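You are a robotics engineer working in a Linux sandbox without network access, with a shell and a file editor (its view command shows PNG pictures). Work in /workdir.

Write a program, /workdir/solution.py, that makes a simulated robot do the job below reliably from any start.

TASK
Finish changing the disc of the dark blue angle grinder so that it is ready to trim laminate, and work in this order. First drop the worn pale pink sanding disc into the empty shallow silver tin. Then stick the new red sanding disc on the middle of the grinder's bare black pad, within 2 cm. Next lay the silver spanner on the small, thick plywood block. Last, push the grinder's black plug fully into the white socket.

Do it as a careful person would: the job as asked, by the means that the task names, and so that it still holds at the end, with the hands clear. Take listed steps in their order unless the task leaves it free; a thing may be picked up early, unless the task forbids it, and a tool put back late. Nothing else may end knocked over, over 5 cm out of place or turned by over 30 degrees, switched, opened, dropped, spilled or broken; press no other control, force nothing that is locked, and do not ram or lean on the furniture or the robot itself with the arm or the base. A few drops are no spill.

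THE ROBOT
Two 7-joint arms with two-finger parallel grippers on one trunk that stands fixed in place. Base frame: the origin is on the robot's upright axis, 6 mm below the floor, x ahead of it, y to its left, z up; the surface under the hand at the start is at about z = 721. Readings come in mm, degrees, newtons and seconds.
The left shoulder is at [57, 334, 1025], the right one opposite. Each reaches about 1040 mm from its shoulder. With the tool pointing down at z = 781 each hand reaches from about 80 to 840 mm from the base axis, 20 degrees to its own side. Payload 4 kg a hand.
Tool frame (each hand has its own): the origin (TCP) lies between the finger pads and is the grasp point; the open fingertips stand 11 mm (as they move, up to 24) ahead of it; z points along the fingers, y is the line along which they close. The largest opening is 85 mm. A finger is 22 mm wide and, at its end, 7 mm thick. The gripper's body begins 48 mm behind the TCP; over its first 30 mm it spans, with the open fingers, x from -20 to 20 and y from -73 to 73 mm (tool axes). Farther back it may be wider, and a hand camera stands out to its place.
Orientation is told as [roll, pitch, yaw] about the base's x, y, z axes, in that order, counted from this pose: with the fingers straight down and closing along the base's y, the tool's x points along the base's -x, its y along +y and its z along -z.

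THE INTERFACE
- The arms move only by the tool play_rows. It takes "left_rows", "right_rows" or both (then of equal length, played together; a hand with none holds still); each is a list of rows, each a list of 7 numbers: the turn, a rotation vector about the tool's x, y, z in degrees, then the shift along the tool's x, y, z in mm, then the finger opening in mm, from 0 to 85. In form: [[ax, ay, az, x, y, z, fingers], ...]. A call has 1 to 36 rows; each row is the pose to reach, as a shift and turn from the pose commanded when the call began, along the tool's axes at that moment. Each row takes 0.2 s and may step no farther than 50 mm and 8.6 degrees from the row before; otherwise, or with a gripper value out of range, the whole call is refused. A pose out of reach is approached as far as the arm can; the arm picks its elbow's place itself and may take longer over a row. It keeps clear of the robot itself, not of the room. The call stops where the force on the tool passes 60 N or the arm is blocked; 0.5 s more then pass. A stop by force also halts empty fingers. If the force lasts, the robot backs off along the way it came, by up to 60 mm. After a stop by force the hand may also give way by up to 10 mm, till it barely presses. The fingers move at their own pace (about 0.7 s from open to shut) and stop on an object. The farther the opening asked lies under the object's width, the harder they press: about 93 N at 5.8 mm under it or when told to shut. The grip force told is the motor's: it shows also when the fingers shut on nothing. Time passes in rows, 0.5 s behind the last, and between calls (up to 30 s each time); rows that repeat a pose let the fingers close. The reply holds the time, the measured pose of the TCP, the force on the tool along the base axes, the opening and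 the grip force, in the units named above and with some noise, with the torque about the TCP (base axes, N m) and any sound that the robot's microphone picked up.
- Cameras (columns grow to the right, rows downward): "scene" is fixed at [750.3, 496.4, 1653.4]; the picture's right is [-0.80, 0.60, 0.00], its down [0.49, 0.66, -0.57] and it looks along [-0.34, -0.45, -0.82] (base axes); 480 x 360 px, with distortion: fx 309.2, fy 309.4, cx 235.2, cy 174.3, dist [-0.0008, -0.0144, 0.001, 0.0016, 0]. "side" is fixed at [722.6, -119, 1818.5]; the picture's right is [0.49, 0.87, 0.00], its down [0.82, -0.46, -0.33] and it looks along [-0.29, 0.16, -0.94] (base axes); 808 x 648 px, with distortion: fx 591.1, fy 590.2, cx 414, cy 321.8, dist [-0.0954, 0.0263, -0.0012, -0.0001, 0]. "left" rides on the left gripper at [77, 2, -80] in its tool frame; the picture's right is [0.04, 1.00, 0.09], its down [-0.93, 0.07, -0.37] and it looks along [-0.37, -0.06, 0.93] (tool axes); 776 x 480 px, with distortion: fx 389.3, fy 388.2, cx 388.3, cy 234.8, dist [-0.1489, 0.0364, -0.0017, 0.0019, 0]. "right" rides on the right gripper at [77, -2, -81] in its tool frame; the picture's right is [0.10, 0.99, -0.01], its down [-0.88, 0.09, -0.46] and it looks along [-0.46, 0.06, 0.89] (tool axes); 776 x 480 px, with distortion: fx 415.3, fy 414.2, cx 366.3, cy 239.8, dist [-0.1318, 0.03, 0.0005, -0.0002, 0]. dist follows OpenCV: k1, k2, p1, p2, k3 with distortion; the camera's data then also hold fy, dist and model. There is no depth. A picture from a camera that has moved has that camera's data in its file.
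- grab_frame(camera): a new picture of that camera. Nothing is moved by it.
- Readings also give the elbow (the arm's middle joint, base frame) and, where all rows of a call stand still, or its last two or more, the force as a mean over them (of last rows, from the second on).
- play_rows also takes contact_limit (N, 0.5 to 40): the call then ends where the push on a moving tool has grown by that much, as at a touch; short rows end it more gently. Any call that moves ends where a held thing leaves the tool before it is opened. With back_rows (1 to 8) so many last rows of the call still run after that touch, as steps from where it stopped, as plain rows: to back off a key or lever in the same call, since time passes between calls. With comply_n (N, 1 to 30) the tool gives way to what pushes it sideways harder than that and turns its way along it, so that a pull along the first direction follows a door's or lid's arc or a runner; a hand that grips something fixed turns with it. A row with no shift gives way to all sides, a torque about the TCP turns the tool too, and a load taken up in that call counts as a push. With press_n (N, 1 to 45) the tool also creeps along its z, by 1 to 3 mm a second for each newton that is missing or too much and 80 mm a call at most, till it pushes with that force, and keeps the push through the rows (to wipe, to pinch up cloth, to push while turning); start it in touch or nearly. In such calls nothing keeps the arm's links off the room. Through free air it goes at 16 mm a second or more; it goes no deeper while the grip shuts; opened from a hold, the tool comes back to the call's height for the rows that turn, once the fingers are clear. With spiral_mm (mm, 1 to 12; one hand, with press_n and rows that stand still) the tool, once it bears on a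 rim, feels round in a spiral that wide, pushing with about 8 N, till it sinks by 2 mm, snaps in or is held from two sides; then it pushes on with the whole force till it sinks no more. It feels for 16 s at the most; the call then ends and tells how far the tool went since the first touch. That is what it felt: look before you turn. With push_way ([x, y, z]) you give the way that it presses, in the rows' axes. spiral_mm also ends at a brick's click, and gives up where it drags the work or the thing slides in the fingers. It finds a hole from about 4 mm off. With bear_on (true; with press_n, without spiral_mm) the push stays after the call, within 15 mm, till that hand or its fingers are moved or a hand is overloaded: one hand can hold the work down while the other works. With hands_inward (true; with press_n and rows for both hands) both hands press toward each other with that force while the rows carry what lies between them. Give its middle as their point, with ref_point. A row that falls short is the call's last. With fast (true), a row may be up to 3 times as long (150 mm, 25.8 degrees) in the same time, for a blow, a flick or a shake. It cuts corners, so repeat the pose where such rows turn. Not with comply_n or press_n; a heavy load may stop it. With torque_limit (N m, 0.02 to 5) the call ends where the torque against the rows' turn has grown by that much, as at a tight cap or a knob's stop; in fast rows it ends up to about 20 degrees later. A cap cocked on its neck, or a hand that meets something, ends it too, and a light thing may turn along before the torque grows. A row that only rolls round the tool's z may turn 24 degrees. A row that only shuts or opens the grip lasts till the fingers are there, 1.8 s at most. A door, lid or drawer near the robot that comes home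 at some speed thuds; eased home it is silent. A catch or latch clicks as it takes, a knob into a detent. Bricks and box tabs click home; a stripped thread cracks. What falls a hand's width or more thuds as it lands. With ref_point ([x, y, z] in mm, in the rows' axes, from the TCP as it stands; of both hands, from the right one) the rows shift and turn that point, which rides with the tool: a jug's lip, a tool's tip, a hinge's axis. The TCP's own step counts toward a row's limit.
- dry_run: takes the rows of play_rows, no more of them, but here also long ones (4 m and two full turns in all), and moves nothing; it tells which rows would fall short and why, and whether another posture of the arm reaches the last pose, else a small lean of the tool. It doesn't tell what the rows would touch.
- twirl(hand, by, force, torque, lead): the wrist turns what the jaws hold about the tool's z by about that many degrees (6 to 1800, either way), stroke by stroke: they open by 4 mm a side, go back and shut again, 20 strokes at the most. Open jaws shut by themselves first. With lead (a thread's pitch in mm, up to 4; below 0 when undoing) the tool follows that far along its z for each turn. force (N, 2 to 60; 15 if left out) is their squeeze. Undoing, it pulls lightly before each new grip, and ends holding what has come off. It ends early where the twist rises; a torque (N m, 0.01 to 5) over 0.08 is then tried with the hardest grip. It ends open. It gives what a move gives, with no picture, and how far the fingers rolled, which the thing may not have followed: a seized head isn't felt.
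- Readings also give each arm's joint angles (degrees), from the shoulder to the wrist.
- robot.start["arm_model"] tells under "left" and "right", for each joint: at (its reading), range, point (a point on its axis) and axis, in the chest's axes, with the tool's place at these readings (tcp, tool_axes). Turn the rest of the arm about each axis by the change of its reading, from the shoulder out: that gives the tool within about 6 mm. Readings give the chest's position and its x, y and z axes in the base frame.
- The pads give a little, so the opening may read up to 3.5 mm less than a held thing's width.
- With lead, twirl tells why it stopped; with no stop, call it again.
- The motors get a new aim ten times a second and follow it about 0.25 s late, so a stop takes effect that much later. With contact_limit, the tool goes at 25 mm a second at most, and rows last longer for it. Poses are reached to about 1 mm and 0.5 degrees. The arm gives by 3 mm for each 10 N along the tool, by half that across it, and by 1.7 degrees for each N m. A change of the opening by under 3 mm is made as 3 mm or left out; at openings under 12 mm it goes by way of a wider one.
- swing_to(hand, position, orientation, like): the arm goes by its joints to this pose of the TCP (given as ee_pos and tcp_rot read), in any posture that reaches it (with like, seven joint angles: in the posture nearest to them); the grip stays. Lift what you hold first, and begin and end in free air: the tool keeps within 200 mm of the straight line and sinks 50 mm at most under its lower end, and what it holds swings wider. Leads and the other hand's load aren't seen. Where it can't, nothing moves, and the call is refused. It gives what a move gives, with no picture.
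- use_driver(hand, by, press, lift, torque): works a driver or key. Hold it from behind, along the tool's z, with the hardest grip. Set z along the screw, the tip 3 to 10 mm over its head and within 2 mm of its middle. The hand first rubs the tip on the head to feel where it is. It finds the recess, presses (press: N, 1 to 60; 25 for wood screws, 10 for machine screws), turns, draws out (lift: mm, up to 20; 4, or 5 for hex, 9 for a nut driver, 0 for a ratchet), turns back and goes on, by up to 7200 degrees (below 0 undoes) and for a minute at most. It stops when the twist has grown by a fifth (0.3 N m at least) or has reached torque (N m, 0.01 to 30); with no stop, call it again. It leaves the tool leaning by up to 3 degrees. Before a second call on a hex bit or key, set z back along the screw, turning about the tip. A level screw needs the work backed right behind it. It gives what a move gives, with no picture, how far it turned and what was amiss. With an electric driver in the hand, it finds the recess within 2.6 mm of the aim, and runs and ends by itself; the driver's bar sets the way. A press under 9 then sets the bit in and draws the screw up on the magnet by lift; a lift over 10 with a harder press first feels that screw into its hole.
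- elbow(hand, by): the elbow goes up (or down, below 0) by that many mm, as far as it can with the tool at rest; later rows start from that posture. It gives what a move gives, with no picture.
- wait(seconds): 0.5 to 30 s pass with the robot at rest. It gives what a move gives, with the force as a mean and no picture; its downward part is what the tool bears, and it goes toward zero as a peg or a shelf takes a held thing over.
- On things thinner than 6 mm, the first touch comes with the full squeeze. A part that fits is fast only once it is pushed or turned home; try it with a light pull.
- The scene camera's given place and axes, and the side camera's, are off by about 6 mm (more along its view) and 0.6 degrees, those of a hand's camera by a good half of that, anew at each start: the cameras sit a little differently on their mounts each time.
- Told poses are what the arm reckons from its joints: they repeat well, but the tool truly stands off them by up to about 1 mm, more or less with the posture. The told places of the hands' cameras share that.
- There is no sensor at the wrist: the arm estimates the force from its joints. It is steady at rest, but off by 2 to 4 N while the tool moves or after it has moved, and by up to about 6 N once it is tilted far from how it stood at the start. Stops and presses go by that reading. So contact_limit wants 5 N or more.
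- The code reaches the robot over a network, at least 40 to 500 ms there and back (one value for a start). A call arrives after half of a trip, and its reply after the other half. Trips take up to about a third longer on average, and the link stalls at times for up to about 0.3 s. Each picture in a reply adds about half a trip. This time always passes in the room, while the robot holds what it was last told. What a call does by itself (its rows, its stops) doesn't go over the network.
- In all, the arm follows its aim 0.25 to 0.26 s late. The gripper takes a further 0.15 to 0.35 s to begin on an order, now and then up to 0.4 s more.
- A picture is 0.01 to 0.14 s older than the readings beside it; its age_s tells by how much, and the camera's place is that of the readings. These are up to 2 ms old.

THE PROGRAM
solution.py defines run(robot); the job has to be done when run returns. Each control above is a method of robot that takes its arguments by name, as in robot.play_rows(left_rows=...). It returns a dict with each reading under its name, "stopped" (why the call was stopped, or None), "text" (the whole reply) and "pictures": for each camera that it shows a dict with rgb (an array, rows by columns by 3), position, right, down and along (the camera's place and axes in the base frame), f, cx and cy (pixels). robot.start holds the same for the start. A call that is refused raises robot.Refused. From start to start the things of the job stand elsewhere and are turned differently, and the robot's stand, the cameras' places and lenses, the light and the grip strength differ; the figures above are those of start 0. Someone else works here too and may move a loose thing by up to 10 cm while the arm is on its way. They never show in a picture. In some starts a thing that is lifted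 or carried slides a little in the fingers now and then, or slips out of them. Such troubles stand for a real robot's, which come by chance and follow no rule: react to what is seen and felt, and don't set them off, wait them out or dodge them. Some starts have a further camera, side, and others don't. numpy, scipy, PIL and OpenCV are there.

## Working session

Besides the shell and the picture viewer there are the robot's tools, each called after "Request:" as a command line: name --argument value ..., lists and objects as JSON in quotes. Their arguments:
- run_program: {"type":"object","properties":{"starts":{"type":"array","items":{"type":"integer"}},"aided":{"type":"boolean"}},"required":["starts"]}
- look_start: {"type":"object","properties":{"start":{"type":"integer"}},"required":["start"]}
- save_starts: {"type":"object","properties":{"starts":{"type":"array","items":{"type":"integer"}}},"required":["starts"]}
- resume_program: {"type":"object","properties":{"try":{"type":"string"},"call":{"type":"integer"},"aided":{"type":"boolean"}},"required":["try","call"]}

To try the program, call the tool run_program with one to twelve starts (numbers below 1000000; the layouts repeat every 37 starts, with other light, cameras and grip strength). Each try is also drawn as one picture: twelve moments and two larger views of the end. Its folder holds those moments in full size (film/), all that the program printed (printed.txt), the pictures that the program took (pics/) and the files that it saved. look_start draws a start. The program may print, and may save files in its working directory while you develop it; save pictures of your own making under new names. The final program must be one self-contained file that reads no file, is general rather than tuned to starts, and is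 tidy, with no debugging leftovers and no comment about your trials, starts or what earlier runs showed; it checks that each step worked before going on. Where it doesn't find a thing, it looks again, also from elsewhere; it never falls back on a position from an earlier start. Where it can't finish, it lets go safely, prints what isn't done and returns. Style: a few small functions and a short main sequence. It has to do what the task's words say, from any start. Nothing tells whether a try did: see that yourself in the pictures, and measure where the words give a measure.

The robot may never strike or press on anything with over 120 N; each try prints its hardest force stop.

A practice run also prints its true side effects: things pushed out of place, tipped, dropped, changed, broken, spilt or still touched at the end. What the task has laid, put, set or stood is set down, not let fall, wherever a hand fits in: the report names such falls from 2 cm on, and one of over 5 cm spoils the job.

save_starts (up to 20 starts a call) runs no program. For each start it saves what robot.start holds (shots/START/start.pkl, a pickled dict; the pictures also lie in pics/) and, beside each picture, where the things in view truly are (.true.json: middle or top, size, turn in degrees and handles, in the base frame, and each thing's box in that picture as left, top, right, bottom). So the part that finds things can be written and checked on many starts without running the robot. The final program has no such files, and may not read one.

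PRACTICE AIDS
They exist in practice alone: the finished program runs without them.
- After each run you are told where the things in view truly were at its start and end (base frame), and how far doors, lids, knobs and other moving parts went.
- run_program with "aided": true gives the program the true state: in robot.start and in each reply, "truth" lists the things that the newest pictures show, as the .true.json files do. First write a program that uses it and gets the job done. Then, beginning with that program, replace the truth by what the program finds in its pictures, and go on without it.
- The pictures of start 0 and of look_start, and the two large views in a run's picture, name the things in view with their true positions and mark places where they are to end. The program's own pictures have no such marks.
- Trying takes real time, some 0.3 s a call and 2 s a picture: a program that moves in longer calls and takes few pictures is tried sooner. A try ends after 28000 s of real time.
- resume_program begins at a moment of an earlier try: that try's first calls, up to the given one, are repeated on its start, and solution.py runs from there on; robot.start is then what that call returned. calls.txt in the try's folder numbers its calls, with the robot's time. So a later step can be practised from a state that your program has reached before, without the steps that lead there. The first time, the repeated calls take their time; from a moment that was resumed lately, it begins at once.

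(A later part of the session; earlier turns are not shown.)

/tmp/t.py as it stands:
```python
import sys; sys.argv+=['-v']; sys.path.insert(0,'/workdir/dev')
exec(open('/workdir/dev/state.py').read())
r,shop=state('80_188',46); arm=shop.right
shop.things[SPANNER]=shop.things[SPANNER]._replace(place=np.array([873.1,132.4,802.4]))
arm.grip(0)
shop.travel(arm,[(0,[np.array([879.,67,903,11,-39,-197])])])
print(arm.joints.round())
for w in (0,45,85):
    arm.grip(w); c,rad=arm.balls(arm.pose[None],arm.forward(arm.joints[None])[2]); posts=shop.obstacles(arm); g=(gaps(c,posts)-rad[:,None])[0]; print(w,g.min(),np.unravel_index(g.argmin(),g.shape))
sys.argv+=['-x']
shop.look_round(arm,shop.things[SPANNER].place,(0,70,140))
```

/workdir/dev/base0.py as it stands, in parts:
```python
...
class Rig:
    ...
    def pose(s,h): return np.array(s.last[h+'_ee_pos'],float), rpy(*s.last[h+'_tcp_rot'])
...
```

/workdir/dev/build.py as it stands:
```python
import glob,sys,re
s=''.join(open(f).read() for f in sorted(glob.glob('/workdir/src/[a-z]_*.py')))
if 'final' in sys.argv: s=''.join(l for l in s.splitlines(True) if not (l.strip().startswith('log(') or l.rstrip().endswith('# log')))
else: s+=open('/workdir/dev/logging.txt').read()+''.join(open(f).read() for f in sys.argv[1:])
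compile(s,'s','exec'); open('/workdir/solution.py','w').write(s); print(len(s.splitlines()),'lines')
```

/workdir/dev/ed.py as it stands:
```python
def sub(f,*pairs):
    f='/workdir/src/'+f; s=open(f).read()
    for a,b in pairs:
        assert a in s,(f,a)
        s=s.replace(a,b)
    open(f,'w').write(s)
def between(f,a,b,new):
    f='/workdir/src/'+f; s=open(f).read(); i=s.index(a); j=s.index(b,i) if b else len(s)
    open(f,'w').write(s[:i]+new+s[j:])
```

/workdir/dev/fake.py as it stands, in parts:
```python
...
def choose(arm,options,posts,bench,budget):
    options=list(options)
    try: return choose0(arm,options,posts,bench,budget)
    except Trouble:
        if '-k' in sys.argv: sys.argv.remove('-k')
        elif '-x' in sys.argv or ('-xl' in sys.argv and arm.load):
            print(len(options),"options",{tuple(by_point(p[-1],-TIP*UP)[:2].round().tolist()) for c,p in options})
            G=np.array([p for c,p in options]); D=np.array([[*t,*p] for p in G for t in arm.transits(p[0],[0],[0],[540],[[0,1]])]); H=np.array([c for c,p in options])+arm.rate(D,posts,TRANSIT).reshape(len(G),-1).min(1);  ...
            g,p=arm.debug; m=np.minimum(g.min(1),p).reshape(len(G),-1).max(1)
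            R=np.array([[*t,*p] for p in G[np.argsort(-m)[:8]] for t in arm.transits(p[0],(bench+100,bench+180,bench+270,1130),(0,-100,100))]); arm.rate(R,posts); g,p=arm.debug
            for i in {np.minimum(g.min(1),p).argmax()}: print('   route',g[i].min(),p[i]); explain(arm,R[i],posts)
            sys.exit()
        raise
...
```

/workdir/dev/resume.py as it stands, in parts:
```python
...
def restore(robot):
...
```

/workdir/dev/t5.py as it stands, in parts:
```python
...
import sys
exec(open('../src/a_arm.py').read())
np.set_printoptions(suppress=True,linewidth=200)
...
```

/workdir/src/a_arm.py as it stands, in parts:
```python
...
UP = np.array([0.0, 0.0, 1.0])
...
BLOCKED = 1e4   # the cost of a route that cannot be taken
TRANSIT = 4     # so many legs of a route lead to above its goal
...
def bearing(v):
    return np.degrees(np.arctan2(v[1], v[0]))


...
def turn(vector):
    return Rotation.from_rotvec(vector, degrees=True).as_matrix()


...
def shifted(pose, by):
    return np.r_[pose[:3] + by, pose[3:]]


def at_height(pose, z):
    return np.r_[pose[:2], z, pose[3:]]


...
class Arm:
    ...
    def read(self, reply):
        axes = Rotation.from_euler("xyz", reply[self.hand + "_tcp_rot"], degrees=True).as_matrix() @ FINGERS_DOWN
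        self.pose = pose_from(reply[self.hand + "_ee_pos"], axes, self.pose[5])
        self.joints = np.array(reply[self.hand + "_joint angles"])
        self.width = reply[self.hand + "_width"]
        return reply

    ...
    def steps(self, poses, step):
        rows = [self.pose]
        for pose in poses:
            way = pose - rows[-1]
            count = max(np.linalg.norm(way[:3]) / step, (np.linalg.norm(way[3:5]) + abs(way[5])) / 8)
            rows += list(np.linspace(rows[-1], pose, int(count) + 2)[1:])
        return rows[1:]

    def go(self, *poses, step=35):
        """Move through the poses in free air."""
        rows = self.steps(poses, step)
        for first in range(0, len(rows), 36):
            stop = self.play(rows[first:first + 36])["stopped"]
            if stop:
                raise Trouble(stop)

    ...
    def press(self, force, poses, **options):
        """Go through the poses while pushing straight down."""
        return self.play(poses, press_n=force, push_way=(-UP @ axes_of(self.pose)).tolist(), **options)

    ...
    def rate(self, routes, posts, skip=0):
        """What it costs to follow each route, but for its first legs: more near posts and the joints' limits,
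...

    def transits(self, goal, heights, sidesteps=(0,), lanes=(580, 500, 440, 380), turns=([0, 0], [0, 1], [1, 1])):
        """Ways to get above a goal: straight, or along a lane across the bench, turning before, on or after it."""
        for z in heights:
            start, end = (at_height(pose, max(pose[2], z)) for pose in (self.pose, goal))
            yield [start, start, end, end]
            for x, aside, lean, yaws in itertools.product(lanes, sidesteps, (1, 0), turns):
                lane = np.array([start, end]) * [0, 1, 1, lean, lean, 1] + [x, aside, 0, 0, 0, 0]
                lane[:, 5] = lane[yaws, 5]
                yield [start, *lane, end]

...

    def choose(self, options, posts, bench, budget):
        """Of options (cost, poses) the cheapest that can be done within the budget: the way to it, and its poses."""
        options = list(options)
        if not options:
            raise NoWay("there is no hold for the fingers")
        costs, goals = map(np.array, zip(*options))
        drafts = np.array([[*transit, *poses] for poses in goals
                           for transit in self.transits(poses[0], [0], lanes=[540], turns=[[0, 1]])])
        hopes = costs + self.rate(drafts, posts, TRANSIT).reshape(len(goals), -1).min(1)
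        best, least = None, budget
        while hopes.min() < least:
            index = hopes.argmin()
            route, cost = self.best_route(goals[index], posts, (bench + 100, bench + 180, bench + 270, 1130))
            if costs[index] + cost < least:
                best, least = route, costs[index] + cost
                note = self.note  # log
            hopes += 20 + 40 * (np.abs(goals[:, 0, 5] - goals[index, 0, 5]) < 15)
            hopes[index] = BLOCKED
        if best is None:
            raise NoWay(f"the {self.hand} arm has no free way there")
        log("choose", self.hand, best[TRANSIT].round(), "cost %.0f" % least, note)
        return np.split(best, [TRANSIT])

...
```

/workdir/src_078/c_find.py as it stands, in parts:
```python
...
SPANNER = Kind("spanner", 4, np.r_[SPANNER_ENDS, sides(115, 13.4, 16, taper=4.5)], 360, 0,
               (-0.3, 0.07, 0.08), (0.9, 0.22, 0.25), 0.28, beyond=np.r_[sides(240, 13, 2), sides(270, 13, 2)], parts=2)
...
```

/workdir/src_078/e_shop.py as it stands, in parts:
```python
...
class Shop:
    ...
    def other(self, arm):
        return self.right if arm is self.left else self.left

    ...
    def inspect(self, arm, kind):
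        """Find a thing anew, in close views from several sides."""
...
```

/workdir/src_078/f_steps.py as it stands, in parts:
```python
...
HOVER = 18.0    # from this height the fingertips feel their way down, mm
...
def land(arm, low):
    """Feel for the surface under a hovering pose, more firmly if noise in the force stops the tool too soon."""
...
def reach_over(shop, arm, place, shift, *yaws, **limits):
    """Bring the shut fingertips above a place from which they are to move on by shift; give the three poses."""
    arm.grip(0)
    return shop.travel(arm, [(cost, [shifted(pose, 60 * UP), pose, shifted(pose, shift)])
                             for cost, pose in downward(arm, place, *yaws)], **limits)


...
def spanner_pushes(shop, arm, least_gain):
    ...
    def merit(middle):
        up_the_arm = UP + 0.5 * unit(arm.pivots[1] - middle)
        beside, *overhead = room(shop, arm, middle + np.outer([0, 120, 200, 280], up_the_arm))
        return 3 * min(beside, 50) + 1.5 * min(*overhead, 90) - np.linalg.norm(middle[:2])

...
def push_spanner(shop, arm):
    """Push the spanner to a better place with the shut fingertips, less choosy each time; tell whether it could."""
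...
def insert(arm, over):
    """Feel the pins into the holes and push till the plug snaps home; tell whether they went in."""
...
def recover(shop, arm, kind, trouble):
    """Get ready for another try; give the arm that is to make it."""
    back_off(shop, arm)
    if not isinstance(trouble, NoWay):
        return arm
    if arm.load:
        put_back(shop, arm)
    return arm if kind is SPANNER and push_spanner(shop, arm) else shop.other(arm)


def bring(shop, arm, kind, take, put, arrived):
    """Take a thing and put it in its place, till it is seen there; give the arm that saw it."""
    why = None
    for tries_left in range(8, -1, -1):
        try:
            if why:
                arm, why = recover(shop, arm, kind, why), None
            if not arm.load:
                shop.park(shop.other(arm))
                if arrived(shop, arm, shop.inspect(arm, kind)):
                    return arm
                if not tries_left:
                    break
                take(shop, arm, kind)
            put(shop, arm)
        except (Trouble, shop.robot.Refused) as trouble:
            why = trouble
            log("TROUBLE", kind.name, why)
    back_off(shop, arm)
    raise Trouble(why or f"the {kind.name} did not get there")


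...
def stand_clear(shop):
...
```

```bash
cd /workdir/dev; python3 - <<'EOF'
from ed import *
between('a_arm.py','    def transits(','    def choose(','''    def transits(self, goal, heights, lanes=(580, 500, 440, 380), turns=([0, 0], [0, 1], [1, 1])):
        """Ways to get above a goal: straight, or along a lane across the bench, turning before, on or after it."""
        for z in heights:
            start, end = (at_height(pose, max(pose[2], z)) for pose in (self.pose, goal))
            yield [start, start, end, end]
            for x, lean, yaws in itertools.product(lanes, (1, 0), turns):
                lane = np.array([start, end]) * [0, 1, 1, lean, lean, 1] + [x, 0, 0, 0, 0, 0]
                lane[:, 5] = lane[yaws, 5]
                yield [start, *lane, end]

    def best_route(self, poses, posts, heights):
        """The cheapest way to the poses. Where all are blocked, the corners of the best few are varied."""
        routes = np.array([[*transit, *poses] for transit in self.transits(poses[0], heights)])
        for index, spread in enumerate((1, 0.7, 0.4, 0)):
            lengths = np.linalg.norm(np.diff(np.insert(routes, 0, self.pose, axis=1), axis=1), axis=2).sum(1)
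            costs = self.rate(routes, posts) + (lengths - lengths.min()) / 40
            routes = routes[np.tile(costs.argsort()[:8], 12)]
            if index == 0 and costs.min() < BLOCKED:
                break
            corners = np.random.default_rng(index).normal(routes[8:, 1:3], spread * np.array([60, 110, 40, 10, 10, 25]))
            routes[8:, 1:3] = corners.clip([350, -600, heights[0], -90, -90, -360])
        self.note = "gap %.0f (%d) play %.0f" % (self.debug[0][costs.argmin()].min(), self.debug[0][costs.argmin()].argmin(), self.debug[1][costs.argmin()]) + "*" * (index > 0)  # log
        return routes[0], costs.min()

''')
sub('f_steps.py',("    return arm if kind is SPANNER and push_spanner(shop, arm) else shop.other(arm)","    return arm if kind is SPANNER and shop.views and push_spanner(shop, arm) else shop.other(arm)"),
("range(8, -1, -1)","range(11, -1, -1)"))
s=open('fake.py').read()
s=s.replace("arm.transits(p[0],(bench+100,bench+180,bench+270,1130),(0,-100,100))","arm.transits(p[0],(bench+100,bench+180,bench+270,1130))").replace("arm.transits(p[0],[0],[0],[540],[[0,1]])","arm.transits(p[0],[0],[540],[[0,1]])")
open('fake.py','w').write(s)
EOF
export OMP_NUM_THREADS=1; python3 fake.py 188 -s -v -p773,112,-96 -xl 2>&1 | grep -v look_at | cut -c1-220 | tail -12 & python3 /tmp/t.py 2>&1 | cut -c1-250 | tail -8; wait
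```

```text
   <module> choose right [ 879.   67.  903.   11.  -39. -197.] cost 1 gap 18 (18) play 14*
[ 28.  72.  -4.  22.  16.  47. -51.]
0 28.187606811523438 (np.int64(18), np.int64(18))
45 28.187606811523438 (np.int64(18), np.int64(18))
85 28.187606811523438 (np.int64(18), np.int64(18))
   look_at choose right [ 630.   44. 1088.    7.  -19.   20.] cost 138 gap 15 (18) play 28*
   look_at choose right [ 675.  -34. 1088.   13.  -15.   40.] cost 202 gap 25 (18) play 2*
   look_at choose right [ 630.   44. 1088.    7.  -19.   20.] cost 252 gap 15 (18) play 22
   bring TROUBLE spanner the left arm has no free way there
   park choose left [ 420.  480. 1140.    0.   -0.   70.] cost 4 gap 25 (6) play 15
   bring TROUBLE spanner the right arm has no free way there
   park choose right [ 420. -480. 1140.    0.   -0.  -70.] cost 0 gap 30 (5) play 22
   bring TROUBLE spanner the left arm has no free way there
   park choose left [ 420.  480. 1140.    0.   -0.   70.] cost 0 gap 78 (13) play 20
   take_spanner choose right [771.  94. 912.  48.  -5. -96.] cost 80 gap 15 (13) play 14
   lay_spanner choose right [ 492.  198.  929.  -21.  -43. -206.] cost 110 gap 6 (12) play 34*
   park choose right [ 420. -480. 1140.    0.   -0.  -70.] cost 2 gap 114 (6) play 24
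188 rows 655 calls 52 18s look max 222 | bring !spanner|bring !spanner|bring !spanner|take_sp 80 g15 (13) p14|lay_spa 110 g6 (12) p34*
```

```bash
cd /workdir/dev; python3 - <<'EOF'
from ed import *
between('a_arm.py','    def best_route(','    def choose(','''    def best_route(self, poses, posts, heights):
        """The cheapest way to the poses. While that is awkward, the corners of the best few are varied."""
        routes = np.array([[*transit, *poses] for transit in self.transits(poses[0], heights)])
        chance = np.random.default_rng(0)
        for spread in np.outer([1, 0.7, 0.4, 0], [60, 110, 40, 10, 10, 25]):
            legs = np.diff(np.insert(routes[:, :TRANSIT + 1], 0, self.pose, axis=1), axis=1)
            detours = np.linalg.norm(legs, axis=2).sum(1) - np.linalg.norm(poses[0] - self.pose)
            costs = self.rate(routes, posts) + detours / 40
            routes = routes[np.tile(costs.argsort()[:8], 12)]
            if costs.min() < 40:
                break
            routes[8:, 1:3] = chance.normal(routes[8:, 1:3], spread)
            routes[8:, 1:3, :3] = routes[8:, 1:3, :3].clip([350, -550, heights[0]], [850, 550, 1200])
        self.note = "gap %.0f (%d) play %.0f" % (self.debug[0][costs.argmin()].min(), self.debug[0][costs.argmin()].argmin(), self.debug[1][costs.argmin()]) + "*" * int(spread[0] < 60)  # log
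        return routes[0], costs.min()

''')
EOF
time sh ff.sh
```

```text
0 rows 1205 calls 109 22s look max 52 | take_di 89 g3 (6) p19*
1 rows 1257 calls 112 23s look max 50 | take_di 69 g3 (5) p11*|take_di 96 g3 (6) p29*
2 rows 1264 calls 112 23s look max 85 | take_di 94 g3 (5) p7*|take_di 106 g3 (6) p20*|take_sp 90 g6 (12) p32*
3 rows 1651 calls 139 28s look max 145 | take_di 103 g3 (6) p18*|bring !spanner|reach_o 144 g16 (13) p4*|push ![-45.   5.] w-0|bring !spanner|push ![-80.   8.] w-42|take_sp 70 g11 (12) p24*
4 rows 1242 calls 112 22s look max 58 | take_di 103 g3 (5) p8*|take_di 122 g3 (6) p28*|push_pl 76 g29 (20) p16
5 rows 1313 calls 111 22s look max 130 | take_di 92 g3 (6) p12*|take_pl 78 g18 (5) p22|push_pl 160 g28 (5) p31
6 rows 1324 calls 112 23s look max 55 | take_di 78 g3 (5) p14*|take_di 87 g3 (6) p29*|push_pl 81 g30 (20) p19
7 rows 1251 calls 112 20s look max 44 | take_di 104 g3 (5) p8*|take_di 87 g3 (6) p24*
8 rows 1291 calls 113 20s look max 83 | take_di 87 g3 (6) p14*
9 rows 1236 calls 110 20s look max 43 | take_di 86 g3 (5) p9*|take_di 97 g3 (6) p31*|take_pl 86 g7 (5) p34
10 rows 1210 calls 109 20s look max 66 | take_di 90 g3 (6) p22*
11 rows 1232 calls 111 20s look max 63 | take_di 103 g3 (6) p27*
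12 rows 1262 calls 110 19s look max 45 | take_di 77 g3 (5) p11*|take_di 116 g3 (6) p26*|take_sp 68 g3 (14) p13*
13 rows 1277 calls 112 19s look max 90 | take_di 67 g3 (6) p19*
14 rows 1286 calls 110 19s look max 51 | take_di 68 g3 (6) p23*
15 rows 1256 calls 111 20s look max 43 | take_di 105 g3 (5) p1*|take_di 121 g3 (6) p24*
16 rows 1265 calls 111 20s look max 61 | take_di 73 g4 (5) p10*|take_di 90 g3 (6) p13*
17 rows 1282 calls 110 20s look max 129 | take_di 94 g3 (6) p31*|push_pl 91 g31 (21) p34
18 rows 1270 calls 112 22s look max 88 | take_di 86 g3 (6) p26*
19 rows 1263 calls 111 21s look max 99 | take_di 68 g3 (5) p15*|take_di 79 g3 (6) p16*
20 rows 1278 calls 110 22s look max 72 | take_di 133 g3 (6) p15*
21 rows 1272 calls 111 23s look max 59 | take_di 92 g3 (6) p24*
22 rows 1263 calls 111 21s look max 153 | 
23 rows 1242 calls 110 23s look max 42 | take_di 80 g3 (6) p26*|take_pl 126 g8 (24) p12
24 rows 1515 calls 128 28s look max 76 | take_di 90 g3 (5) p16*|take_di 67 g3 (6) p17*|bring !spanner|reach_o 68 g9 (14) p21|push ![-69. -40.] w-0|push_pl 82 g32 (21) p21
25 rows 1239 calls 110 21s look max 102 | take_di 74 g3 (5) p8*|take_di 92 g3 (6) p25*|press_o 68 g11 (13) p21
26 rows 1291 calls 113 22s look max 54 | take_di 82 g3 (5) p19*|take_di 74 g3 (6) p18*
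27 rows 1228 calls 109 22s look max 46 | take_di 77 g3 (5) p18*|take_di 94 g3 (6) p31*
28 rows 1247 calls 110 21s look max 56 | take_di 107 g3 (6) p20*
29 rows 1357 calls 113 20s look max 79 | take_di 78 g3 (5) p6*|take_di 104 g3 (6) p25*|take_sp 72 g10 (12) p22*|push_pl 80 g32 (20) p32
30 rows 1432 calls 121 22s look max 140 | take_di 79 g3 (5) p14*|take_di 70 g3 (6) p23*|bring !spanner|take_sp 66 g10 (14) p35
31 rows 1273 calls 111 19s look max 48 | take_di 95 g3 (5) p18*|take_di 97 g3 (6) p32*
32 rows 1206 calls 109 19s look max 42 | take_di 68 g3 (5) p15*|take_di 107 g3 (6) p30*
33 rows 1324 calls 111 21s look max 116 | take_di 126 g3 (6) p17*|take_pl 123 g8 (2) p13
34 rows 1239 calls 111 21s look max 69 | take_di 101 g3 (5) p8*|take_di 100 g3 (6) p28*|take_pl 91 g6 (0) p20*
35 rows 1474 calls 127 24s look max 46 | take_di 103 g3 (5) p6*|take_di 100 g3 (6) p14*|bring !spanner|push ![-79.  15.] w-42
36 rows 1278 calls 112 20s look max 81 | take_di 100 g3 (5) p18*|take_di 95 g3 (6) p26*
real	6m51.860s
user	12m57.867s
sys	0m7.207s
```

```bash
cd /workdir/dev; python3 - <<'EOF'
from ed import *
sub('a_arm.py',("for spread in np.outer([1, 0.7, 0.4, 0], [60, 110, 40, 10, 10, 25]):","for spread in (1, 0.7, 0.4, 0):"),
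("if costs.min() < 40:","if costs.min() < 100 * spread ** 3:"),
("chance.normal(routes[8:, 1:3], spread)","chance.normal(routes[8:, 1:3], np.multiply(spread, [60, 110, 40, 10, 10, 25]))"),
("int(spread[0] < 60)","int(spread < 1)"))
EOF
cat > stress.sh <<'EOF'
export OMP_NUM_THREADS=1 OPENBLAS_NUM_THREADS=1
(for m in 0 6 12; do python3 fake.py 188 193 190 172 114 119 3 -s -m$m; done > /tmp/s1 2>&1 & for m in 3 9 15; do python3 fake.py 188 193 190 172 114 119 3 -s -m$m; done > /tmp/s2 2>&1; wait)
cat /tmp/s1 /tmp/s2 | sed -E 's/bring !spanner\|?/!/g; s/reach_o ([0-9]+) g[-0-9]+ \([0-9]+\) p[0-9]+\*?\|/r\1 /g; s/push !/P/g; s/rows [0-9]+ calls [0-9]+ //' | awk -F'!' 'NF>4 || /Not done/' | cut -c1-330
EOF
time sh stress.sh
```

```text
spanner [795. 156.] Not done: spanner onto the block, s (the spanner did not get there).
188 49s look max 300 | !r95 P[ 5. 45.] w-0|!!!!r198 P[ 8. 80.] w0|!!!!!!
spanner [774. 151.] Not done: spanner onto the block, s (the spanner did not get there).
188 53s look max 302 | !r132 P[ 5. 45.] w-0|!!!!r136 P[ 5. 45.] w-0|!!r229 P[-45.   5.] w23|!!!!
spanner [890.   6.] 188 26s look max 330 | !!r131 P[-80.   8.] w42|!r116 P[-23.  39.] w0|!r145 P[-69. -40.] w42|!r137 P[-73.  32.] w-0|!r70 P[-18. -41.] w-23|!P[-32. -31.] w-23|take_sp 205 g0 (13) p3
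spanner [861. 172.] Not done: spanner onto the block, s (the spanner did not get there).
190 62s look max 212 | !r158 P[-13. -79.] w-42|!r121 P[ 32. -32.] w0|!!r202 P[-56.  57.] w-0|!r151 P[-32.  32.] w-0|!!!!!!
spanner [810. 166.] Not done: spanner onto the block, s (the spanner did not get there).
114 47s look max 288 | !r136 P[ 5. 45.] w-0|!!!!r137 P[-45.   5.] w-23|!!r179 P[-40.  21.] w23|!!r148 P[ 5. 45.] w-0|!!
spanner [781. 143.] 114 26s look max 253 | !!!r278 P[ -5. -45.] w-0|!r95 P[-45.   5.] w-23|take_sp 92 g11 (12) p11*
spanner [800. 163.] Not done: spanner onto the block, s (the spanner did not get there).
114 43s look max 400 | !r116 P[ 5. 45.] w-0|!!!!r222 P[ 8. 80.] w0|!!!!!!
real	5m58.773s
user	11m37.151s
sys	0m6.618s
```

```bash
cd /workdir/dev; cat logging.txt | head -60; cat > /tmp/body.txt <<'EOF'


def run(robot):
    shop = restore(robot); arm = shop.right
    def tr():
        for cam in ("right", "scene"):
            r = robot.grab_frame(camera=cam)
            for t in r["truth"]:
                if t["name"] == "spanner":
                    print("   truth", t["centre"], t["yaw"])
                    shop.things[SPANNER] = shop.things[SPANNER]._replace(place=np.array(t["centre"], float), axes=turn(UP * t["yaw"]))
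                    return
    tr()
    for along, shift, force in ((55, [-40, -70, 0], 8), (0, [-70, -40, 0], 8), (-55, [-40, 0, 0], 8), (55, [-40, 30, 0], 12), (0, [0, -40, 0], 6)):
        s = shop.things[SPANNER]
        above, low, _ = reach_over(shop, arm, s.place + along * s.axes[:, 0] + HOVER * UP, np.array(shift), *range(0, 180, 45))
        land(arm, low)
        p0 = arm.pose
        r = arm.press(force, [arm.pose] * 3 + arm.steps([shifted(arm.pose, shift)], 4))
        print(along, shift, low.round(), (arm.pose - p0).round(1), r["right_ft_force"], r["stopped"], r.get("heard"))
        arm.go(shifted(arm.pose, 40 * UP), above)
        tr()
    stand_clear(shop)
EOF
python3 resume.py 80_188 46 /tmp/body.txt
```

```text
import pickle, time
_LOG=open('log.txt','w'); _SHOTS=[]; _T={'t':0}; _TRUTH={}
np.set_printoptions(suppress=True,linewidth=200)
def log(*a):
    print('%5.0f c%d p%d'%(_T['t'],_T.get('n',0),len(_SHOTS)),*a,file=_LOG,flush=True)
    if a[0]=='TROUBLE': print(' '.join(map(str,a[1:]))[:110])
_look=Shop.look
def _look2(self,arm):
    r=self.robot.grab_frame(camera=arm.hand); p=r['pictures'][arm.hand]; _T['n']=_T.get('n',0)+1
    for t in r.get('truth') or []:
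        o=_TRUTH.get(t['name']); _TRUTH[t['name']]=t
        if o and 'centre' in t and t['name'] not in('grinder cord','laminate chip') and np.abs(np.subtract(t['centre'],o['centre'])).max()>2:
            log('   truth',t['name'],o['centre'],'->',t['centre'],'yaw',t.get('yaw'),'tilt',t.get('tilt'))
    for a in self.arms:
        if a.load: log('   load',a.load.from_tool(a.pose).place.round(1),'w',a.width)
    _SHOTS.append(dict({k:v for k,v in p.items() if k!='rgb'},hand=arm.hand,pose=arm.pose.copy(),width=arm.width,err=arm.camera_error,truth=dict(_TRUTH),
        arms={a.hand:(a.pose.copy(),a.width,a.load and tuple(a.load[1:]),a.load and a.load.kind.name,a.joints,getattr(a,'taken_at',None),a.opening) for a in self.arms},bench=self.bench,stands={k.name:tuple(t[1:]) for k,t in self.stands.items()},things={k.name:tuple(t[1:]) for k,t in self.things.items()}))
    pickle.dump(_SHOTS,open('meta.pkl','wb'))
    return View(arm,p)
Shop.look=_look2
_read=Arm.read
def _read2(self,reply):
    _read(self,reply); _T['t']=reply['time_s']; _T['n']=_T.get('n',-2)+1
    if reply.get('stopped') or reply.get('heard') or (self.load and abs(self.width-_T.get('w',0))>.25):
        log('   .',self.hand,self.pose.round(1),'w',self.width,'F',reply[self.hand+'_ft_force'],reply.get('heard') or '',(reply.get('stopped') or '')[:150])
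    _T['w']=self.width
    return reply
_grasp=grasp
def grasp(arm,*a):
    try: _grasp(arm,*a)
    finally: log('   grasp',arm.pose.round(1),'w',arm.width)
Arm.read=_read2
1407 lines
```

Request:
resume_program --try "080_start188" --call 158 --aided true

```text
start 188: the program crashed; ended at 445 s after 19 calls; force stops 0; side effects: none; picture: runs/081_start188/film.png
truly, at the start (base frame, mm): used sanding disc middle [591.0, -128.0, 923.0], turned 93.0 degrees; shallow tin middle [796.0, -109.0, 825.0], turned -94.0 degrees; new coarse disc middle [570.0, 77.0, 878.0], turned 93.0 degrees; grinder pad face top [747.0, 400.0, 904.0], turned 93.0 degrees; spanner middle [819.0, 72.0, 802.0], turned -96.0 degrees; plywood block middle [508.0, 190.0, 807.0], turned -176.0 degrees; grinder plug middle [527.0, -239.0, 820.0], turned 35.0 degrees; socket middle [459.0, -459.0, 832.0], turned 93.0 degrees; glue spreader middle [695.0, 175.0, 1098.0], turned 164.0 degrees; grinder cord middle [455.0, 258.0, 806.0]; cut-off glue bottle middle [695.0, 175.0, 948.0], turned 139.0 degrees; small wax polish tin middle [570.0, 77.0, 838.0], turned 93.0 degrees; wood stain tin middle [614.0, -121.0, 860.0], turned 93.0 degrees; claw hammer middle [643.0, -449.0, 814.0], turned 100.0 degrees; grinder switch middle [646.0, 358.0, 830.0], slid to 0.0 (shut 0.0, open 12.0); angle grinder middle [620.0, 393.0, 836.0], turned 3.0 degrees
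truly, at the end (base frame, mm): 
truly, parts that move: grinder switch slides from 0 (shut) to 12 (open) mm: 0 at the start, 0 to 0 on the way, 0 at the end; grinder pad turns from 0 (shut) to 360 (open) degrees: 0 at the start, 0 to 4.8 on the way, 4.8 at the end
   truth [875.0, 128.0, 802.0] -95.0
55 [-40, -70, 0] [ 858.   66.  847.   19.  -32. -132.] [-37.  -67.1  -1.    0.6  -1.    0. ] [2.7, 0.5, 7.6] None None
0 [-70, -40, 0] [ 862.  115.  844.   34.  -34. -135.] [-66.6 -38.   -0.7   0.2  -0.5  -0.2] [3.5, 1.9, 8.6] None None
Traceback (most recent call last):
  File "solution.py", line 1400, in run
    above, low, _ = reach_over(shop, arm, s.place + along * s.axes[:, 0] + HOVER * UP, np.array(shift), *range(0, 180, 45))
                    ~~~~~~~~~~^^^^^^^^^^^^^^^^^^^^^^^^^^^^^^^^^^^^^^^^^^^^^^^^^^^^^^^^^^^^^^^^^^^^^^^^^^^^^^^^^^^^^^^^^^^^^
  File "solution.py", line 900, in reach_over
    return shop.travel(arm, [(cost, [shifted(pose, 60 * UP), pose, shifted(pose, shift)])
           ~~~~~~~~~~~^^^^^^^^^^^^^^^^^^^^^^^^^^^^^^^^^^^^^^^^^^^^^^^^^^^^^^^^^^^^^^^^^^^
  File "solution.py", line 783, in travel
    transit, poses = arm.choose(options, self.obstacles(arm, *but), self.bench, budget)
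                     ~~~~~~~~~~^^^^^^^^^^^^^^^^^^^^^^^^^^^^^^^^^^^^^^^^^^^^^^^^^^^^^^^^
  File "solution.py", line 274, in choose
    raise NoWay(f"the {self.hand} arm has no free way there")
<run_path>.NoWay: the right arm has no free way there
```

```bash
cd /workdir/dev; cat > /tmp/body.txt <<'EOF'


def run(robot):
    shop = restore(robot); arm = shop.right
    def tr():
        s = shop.inspect(arm, SPANNER)
        print("   seen", s.place.round(), bearing(s.axes[:, 0]).round(), round(s.support, 2))
    shop.things[SPANNER] = shop.things[SPANNER]._replace(place=np.array([875., 128, 802]), axes=turn(-95 * UP))
    for along, shift, force in ((55, [-40, -70, 0], 8), (0, [-70, -20, 0], 8), (-55, [-30, -20, 0], 8), (55, [40, 0, 0], 12), (0, [-40, 0, 0], 6)):
        s = shop.things[SPANNER]
        above, low, _ = reach_over(shop, arm, s.place + along * s.axes[:, 0] + HOVER * UP, np.array(shift), *range(0, 180, 45))
        land(arm, low)
        p0 = arm.pose
        r = arm.press(force, [arm.pose] * 3 + arm.steps([shifted(arm.pose, shift)], 4))
        print(along, shift, low.round(), (arm.pose - p0).round(1), r["right_ft_force"], r["stopped"], r.get("heard"))
        arm.go(shifted(arm.pose, 40 * UP), above)
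        tr()
    stand_clear(shop)
EOF
python3 resume.py 80_188 46 /tmp/body.txt
```

```text
1402 lines
```

Request:
resume_program --try "080_start188" --call 158

```text
start 188: the program ran to its end; ended at 702 s after 85 calls; force stops 0; side effects: none; picture: runs/082_start188/film.png
truly, at the start (base frame, mm): used sanding disc middle [591.0, -128.0, 923.0], turned 93.0 degrees; shallow tin middle [796.0, -109.0, 825.0], turned -94.0 degrees; new coarse disc middle [570.0, 77.0, 878.0], turned 93.0 degrees; grinder pad face top [747.0, 400.0, 904.0], turned 93.0 degrees; spanner middle [819.0, 72.0, 802.0], turned -96.0 degrees; plywood block middle [508.0, 190.0, 807.0], turned -176.0 degrees; grinder plug middle [527.0, -239.0, 820.0], turned 35.0 degrees; socket middle [459.0, -459.0, 832.0], turned 93.0 degrees; glue spreader middle [695.0, 175.0, 1098.0], turned 164.0 degrees; grinder cord middle [455.0, 258.0, 806.0]; cut-off glue bottle middle [695.0, 175.0, 948.0], turned 139.0 degrees; small wax polish tin middle [570.0, 77.0, 838.0], turned 93.0 degrees; wood stain tin middle [614.0, -121.0, 860.0], turned 93.0 degrees; claw hammer middle [643.0, -449.0, 814.0], turned 100.0 degrees; grinder switch middle [646.0, 358.0, 830.0], slid to 0.0 (shut 0.0, open 12.0); angle grinder middle [620.0, 393.0, 836.0], turned 3.0 degrees
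truly, at the end (base frame, mm): used sanding disc middle [802.0, -111.0, 803.0], turned 97.0 degrees; shallow tin middle [803.0, -114.0, 825.0], turned -101.0 degrees; new coarse disc middle [749.0, 401.0, 905.0], turned 68.0 degrees; grinder pad face top [747.0, 400.0, 904.0], turned 98.0 degrees; spanner middle [807.0, 40.0, 802.0], turned -73.0 degrees; plywood block middle [508.0, 190.0, 807.0], turned -176.0 degrees; grinder plug middle [527.0, -239.0, 820.0], turned 35.0 degrees; socket middle [459.0, -459.0, 832.0], turned 93.0 degrees; angle grinder middle [620.0, 393.0, 836.0], turned 3.0 degrees; grinder cord middle [455.0, 258.0, 806.0]; grinder switch middle [646.0, 358.0, 830.0], slid to 0.0 (shut 0.0, open 12.0); glue spreader middle [695.0, 175.0, 1098.0], turned 164.0 degrees; grinder pad middle [747.0, 400.0, 898.0], turned to 4.8 degrees (shut 0.0, open 360.0); claw hammer middle [643.0, -449.0, 814.0], turned 100.0 degrees; flat file middle [683.0, 519.0, 800.0], turned -174.0 degrees
truly, parts that move: grinder switch slides from 0 (shut) to 12 (open) mm: 0 at the start, 0 to 0 on the way, 0 at the end; grinder pad turns from 0 (shut) to 360 (open) degrees: 4.8 at the start, 4.8 to 4.8 on the way, 4.8 at the end
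55 [-40, -70, 0] [ 858.   66.  847.   19.  -32. -132.] [-38.3 -67.2  -0.5   0.7  -0.4   0.5] [2.1, -0.6, 8.0] None None
   seen [838.  58. 802.] -102.0 0.55
0 [-70, -20, 0] [824.  55. 847.   9. -36.  -3.] [-67.6 -18.8  -0.2   0.3  -0.7  -0.1] [2.6, 1.4, 6.7] None None
   seen [845.  57. 803.] -106.0 0.57
-55 [-30, -20, 0] [ 848.   98.  845.   34.  -34. -135.] [-26.8 -18.3  -0.3   0.2  -0.8   0.1] [2.8, 0.5, 9.4] None None
   seen [810.  43. 802.] -111.0 0.55
55 [40, 0, 0] [781.  -8. 846.   0. -24.   0.] [40.2  1.7 -4.3  0.5 -0.2 -0.2] [-3.2, -1.6, 12.6] None None
   seen [845.  43. 803.] -99.0 0.56
0 [-40, 0, 0] [ 835.   33.  847.   25.  -25. -135.] [-38.2  -0.5  -0.3   0.4  -0.3  -0.1] [4.0, -1.3, 5.3] None None
   seen [806.  41. 803.] -75.0 0.59
```

```bash
cd /workdir/dev; python3 - <<'EOF'
from ed import *
sub('f_steps.py',("- np.linalg.norm(middle[:2])","- np.linalg.norm(middle * [1, 3, 0])"))
EOF
time sh stress.sh
```

```text
spanner [774. 151.] Not done: spanner onto the block, s (the spanner did not get there).
188 56s look max 237 | !!r97 P[45. -5.] w23|!!r227 P[77. 22.] w42|!r220 P[-49. -63.] w-42|!r87 P[-77. -22.] w-42|!r154 P[ 42. -15.] w23|!r101 P[-45.  -2.] w-23|!r160 P[ 75. -27.] w42|!r137 P[-77. -22.] w-42|!r81 P[-42.  15.] w-23
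spanner [890.   6.] 188 31s look max 330 | !!r131 P[-80.   8.] w42|!r116 P[-23.  39.] w0|!r145 P[-69. -40.] w42|!r137 P[-73.  32.] w-0|!r70 P[-18. -41.] w-23|!P[-32. -31.] w-23|take_sp 205 g0 (13) p3
spanner [781. 143.] 114 28s look max 253 | !!!r278 P[ -5. -45.] w-0|!r95 P[-45.   5.] w-23|take_sp 92 g11 (12) p11*
spanner [800. 163.] 114 36s look max 269 | !!!r215 P[ -5. -45.] w-0|!r134 P[80. -8.] w42|!r104 P[-69. -40.] w-42|!r74 P[-80.   8.] w-42|take_sp 131 g7 (13) p33*
real	5m14.419s
user	9m49.870s
sys	0m5.202s
```

```bash
cd /workdir/dev; sed -i 's/in 0 6 12/in ${1:-0 6 12}/; s/in 3 9 15/in ${2:-3 9 15}/' stress.sh; time sh stress.sh "18 24" "21 27"
```

```text
spanner [870. 121.] 3 31s look max 273 | !!!r158 P[ -5. -45.] w-0|!r125 P[-80.   8.] w-0|!r70 P[-80.   8.] w-42|take_sp 125 g4 (12) p9*
spanner [898.  23.] 3 45s look max 330 | !!!r116 P[45. -5.] w0|!!r206 P[-80.   8.] w-0|!r157 P[-80.   8.] w42|!r87 P[-69. -40.] w42|!r177 P[-73.  32.] w-0|!take_sp 170 g3 (13) p13|lay_spa 96 g1 (6) p33
spanner [759. 128.] 188 80s look max 207 | !take_sp 113 g14 (13) p18|!P[45. -5.] w23|!!r127 P[-43. -13.] w-23|!r92 P[45. -5.] w23|!r119 P[-77. -22.] w-42|!r82 P[ 42. -15.] w23|!r90 P[-80.  -3.] w-42|take_sp 120 g3 (6) p22
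spanner [893.  85.] 114 27s look max 372 | !!!r215 P[-80.   8.] w-0|!r128 P[-80.   8.] w-42|take_sp 104 g11 (13) p16*
real	4m16.258s
user	7m13.725s
sys	0m4.690s
```

```bash
cd /workdir/dev; export OMP_NUM_THREADS=1 OPENBLAS_NUM_THREADS=1; time (python3 fake.py $(seq 0 36) -s -m0 > /tmp/s1 2>&1 & python3 fake.py $(seq 0 36) -s -m30 > /tmp/s2 2>&1; wait); cat /tmp/s1 /tmp/s2 | sed -E 's/bring !spanner\|?/!/g; s/reach_o ([0-9]+) g[-0-9]+ \([0-9]+\) p[0-9]+\*?\|/r\1 /g; s/push !/P/g; s/rows [0-9]+ calls [0-9]+ //' | awk -F'!' 'NF>4 || /Not done/' | cut -c1-330
```

```text
real	4m1.294s
user	7m49.224s
sys	0m2.867s
```

```bash
cd /workdir/dev; cat > /tmp/body.txt <<'EOF'


def run(robot):
    shop = restore(robot)
    shop.spanner_budget = 190
    bring(shop, shop.right, SPANNER, take_spanner, lay_spanner, on_block)
    stand_clear(shop)
EOF
python3 resume.py 80_188 46 /tmp/body.txt
```

```text
1391 lines
```

Request:
resume_program --try "080_start188" --call 158

```text
start 188: the program ran to its end; ended at 565 s after 60 calls; force stops 0; side effects: none; picture: runs/083_start188/film.png
truly, at the start (base frame, mm): used sanding disc middle [591.0, -128.0, 923.0], turned 93.0 degrees; shallow tin middle [796.0, -109.0, 825.0], turned -94.0 degrees; new coarse disc middle [570.0, 77.0, 878.0], turned 93.0 degrees; grinder pad face top [747.0, 400.0, 904.0], turned 93.0 degrees; spanner middle [819.0, 72.0, 802.0], turned -96.0 degrees; plywood block middle [508.0, 190.0, 807.0], turned -176.0 degrees; grinder plug middle [527.0, -239.0, 820.0], turned 35.0 degrees; socket middle [459.0, -459.0, 832.0], turned 93.0 degrees; glue spreader middle [695.0, 175.0, 1098.0], turned 164.0 degrees; grinder cord middle [455.0, 258.0, 806.0]; cut-off glue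 bottle middle [695.0, 175.0, 948.0], turned 139.0 degrees; small wax polish tin middle [570.0, 77.0, 838.0], turned 93.0 degrees; wood stain tin middle [614.0, -121.0, 860.0], turned 93.0 degrees; claw hammer middle [643.0, -449.0, 814.0], turned 100.0 degrees; grinder switch middle [646.0, 358.0, 830.0], slid to 0.0 (shut 0.0, open 12.0); angle grinder middle [620.0, 393.0, 836.0], turned 3.0 degrees
truly, at the end (base frame, mm): used sanding disc middle [796.0, -109.0, 803.0], turned 102.0 degrees; shallow tin middle [796.0, -109.0, 825.0], turned -94.0 degrees; new coarse disc middle [749.0, 401.0, 905.0], turned 68.0 degrees; grinder pad face top [747.0, 400.0, 904.0], turned 98.0 degrees; spanner middle [502.0, 192.0, 820.0], turned 154.0 degrees; plywood block middle [508.0, 190.0, 807.0], turned -176.0 degrees; grinder plug middle [527.0, -239.0, 820.0], turned 35.0 degrees; socket middle [459.0, -459.0, 832.0], turned 93.0 degrees; angle grinder middle [620.0, 393.0, 836.0], turned 3.0 degrees; grinder cord middle [455.0, 258.0, 806.0]; grinder switch middle [646.0, 358.0, 830.0], slid to 0.0 (shut 0.0, open 12.0); glue spreader middle [695.0, 175.0, 1098.0], turned 164.0 degrees; grinder pad middle [747.0, 400.0, 898.0], turned to 4.8 degrees (shut 0.0, open 360.0); claw hammer middle [643.0, -449.0, 814.0], turned 100.0 degrees; flat file middle [683.0, 519.0, 800.0], turned -174.0 degrees
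truly, parts that move: grinder switch slides from 0 (shut) to 12 (open) mm: 0 at the start, 0 to 0 on the way, 0 at the end; grinder pad turns from 0 (shut) to 360 (open) degrees: 4.8 at the start, 4.8 to 4.8 on the way, 4.8 at the end
spanner the right arm has no free way there
```

```bash
cd /workdir; grep -vE "stayed" runs/083_start188/log.txt | awk '/find/{if(p!=$3)print; p=$3; next}{print}' | cut -c1-130
```

```text
  388 c0 p0 choose right [ 631.   39. 1088.    7.  -19.   20.] cost 60 gap 28 (18) play 29
  391 c2 p1 choose right [ 676.  -39. 1088.   13.  -15.   40.] cost 195 gap 30 (18) play 1*
  398 c4 p2 choose right [ 631.   39. 1088.    7.  -19.   20.] cost 308 gap 18 (18) play 20
  402 c6 p3 find spanner 3 [873.4 131.8 802.5] 0.46 0.62 scale 1.05
  404 c7 p3 TROUBLE spanner the right arm has no free way there
  429 c21 p3 choose right [ 880.   66.  903.   11.  -39. -196.] cost 120 gap 19 (17) play 13*
  441 c23 p3 push [895.  70. 802.] [-89.  15.  -0.] gain 3
  451 c25 p3    . right [ 880.1   65.8  823.    11.2  -39.4 -196. ] w 0.0 F [2.5, 0.8, 1.6]  stopped in row 16 (right hand): the f
  451 c25 p3 land True 1.9
  464 c29 p3 choose right [ 630.   43. 1088.    7.  -19.   20.] cost 139 gap 15 (18) play 28*
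  476 c32 p4 choose right [ 675.  -34. 1088.   13.  -15.   40.] cost 197 gap 16 (18) play 1*
  486 c35 p5 choose right [ 630.   43. 1088.    7.  -19.   20.] cost 251 gap 15 (18) play 21
  489 c37 p6 find spanner 3 [830.2 143.1 802.4] 0.46 0.68 scale 1.02
  492 c38 p6 choose right [788.  97. 913.  35. -32.  47.] cost 175 gap 4 (17) play 10*
  511 c42 p7    . right [787.9  97.  821.5  35.6 -32.7  47.4] w 32.4 F [2.1, 0.8, 0.6]  stopped in row 15 (right hand): the force 
  511 c42 p7 land True 1.1
  512 c43 p7    grasp [787.6  97.2 822.2  35.2 -32.5  47.6] w 16.8
  515 c44 p7 choose right [452. 218. 929. -22. -43. -27.] cost 21 gap 19 (20) play 17*
  528 c47 p7    load [507.4 189.1 910.1] w 16.8
  538 c49 p8    . right [451.7 217.8 840.4 -21.7 -43.4 -26.4] w 16.8 F [3.4, -0.2, 2.7]  stopped in row 12 (right hand): the force
  538 c49 p8 land True -1.2
  545 c53 p8 choose right [ 512.  212. 1007.   10.   -2. -100.] cost 21 gap 23 (18) play 15
  550 c55 p9 choose right [442. 214. 995.  -2.  -5. -20.] cost 2 gap 43 (18) play 16
  554 c57 p10 choose right [454. 145. 995.   3.  -4.  40.] cost 6 gap 94 (6) play 27
  558 c59 p11 find spanner 3 [501.4 191.7 821.7] 0.52 0.51 scale 1.08
  558 c59 p11 on block [-6.   2.4  5.6]
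  558 c59 p11 choose right [ 420. -480. 1140.    0.   -0.  -70.] cost 0 gap 109 (6) play 22
```

```bash
cd /workdir; python3 dev/build.py final; cp solution.py final_e.py; awk 'length>120' solution.py; diff final_d.py final_e.py
```

```text
1310 lines
228c228
<     def transits(self, goal, heights, sidesteps=(0,), lanes=(580, 500, 440, 380), turns=([0, 0], [0, 1], [1, 1])):
---
>     def transits(self, goal, heights, lanes=(580, 500, 440, 380), turns=([0, 0], [0, 1], [1, 1])):
233,234c233,234
<             for x, aside, lean, yaws in itertools.product(lanes, sidesteps, (1, 0), turns):
<                 lane = np.array([start, end]) * [0, 1, 1, lean, lean, 1] + [x, aside, 0, 0, 0, 0]
---
>             for x, lean, yaws in itertools.product(lanes, (1, 0), turns):
>                 lane = np.array([start, end]) * [0, 1, 1, lean, lean, 1] + [x, 0, 0, 0, 0, 0]
239,243c239,247
<         for sidesteps in ([0], [-100, 100]):
<             routes = np.array([[*transit, *poses] for transit in self.transits(poses[0], heights, sidesteps)])
<             lengths = np.linalg.norm(np.diff(np.insert(routes, 0, self.pose, axis=1), axis=1), axis=2).sum(1)
<             costs = self.rate(routes, posts) + (lengths - lengths.min()) / 40
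<             if costs.min() < BLOCKED:
---
>         """The cheapest way to the poses. While that is awkward, the corners of the best few are varied."""
>         routes = np.array([[*transit, *poses] for transit in self.transits(poses[0], heights)])
>         chance = np.random.default_rng(0)
>         for spread in (1, 0.7, 0.4, 0):
>             legs = np.diff(np.insert(routes[:, :TRANSIT + 1], 0, self.pose, axis=1), axis=1)
>             detours = np.linalg.norm(legs, axis=2).sum(1) - np.linalg.norm(poses[0] - self.pose)
>             costs = self.rate(routes, posts) + detours / 40
>             routes = routes[np.tile(costs.argsort()[:8], 12)]
>             if costs.min() < 100 * spread ** 3:
245c249,251
<         return routes[costs.argmin()], costs.min()
---
>             routes[8:, 1:3] = chance.normal(routes[8:, 1:3], np.multiply(spread, [60, 110, 40, 10, 10, 25]))
>             routes[8:, 1:3, :3] = routes[8:, 1:3, :3].clip([350, -550, heights[0]], [850, 550, 1200])
>         return routes[0], costs.min()
1037c1043
<         return 3 * min(beside, 50) + 1.5 * min(*overhead, 90) - np.linalg.norm(middle[:2])
---
>         return 3 * min(beside, 50) + 1.5 * min(*overhead, 90) - np.linalg.norm(middle * [1, 3, 0])
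1238c1244
<     return arm if kind is SPANNER and push_spanner(shop, arm) else shop.other(arm)
---
>     return arm if kind is SPANNER and shop.views and push_spanner(shop, arm) else shop.other(arm)
1244c1250
<     for tries_left in range(8, -1, -1):
---
>     for tries_left in range(11, -1, -1):
```

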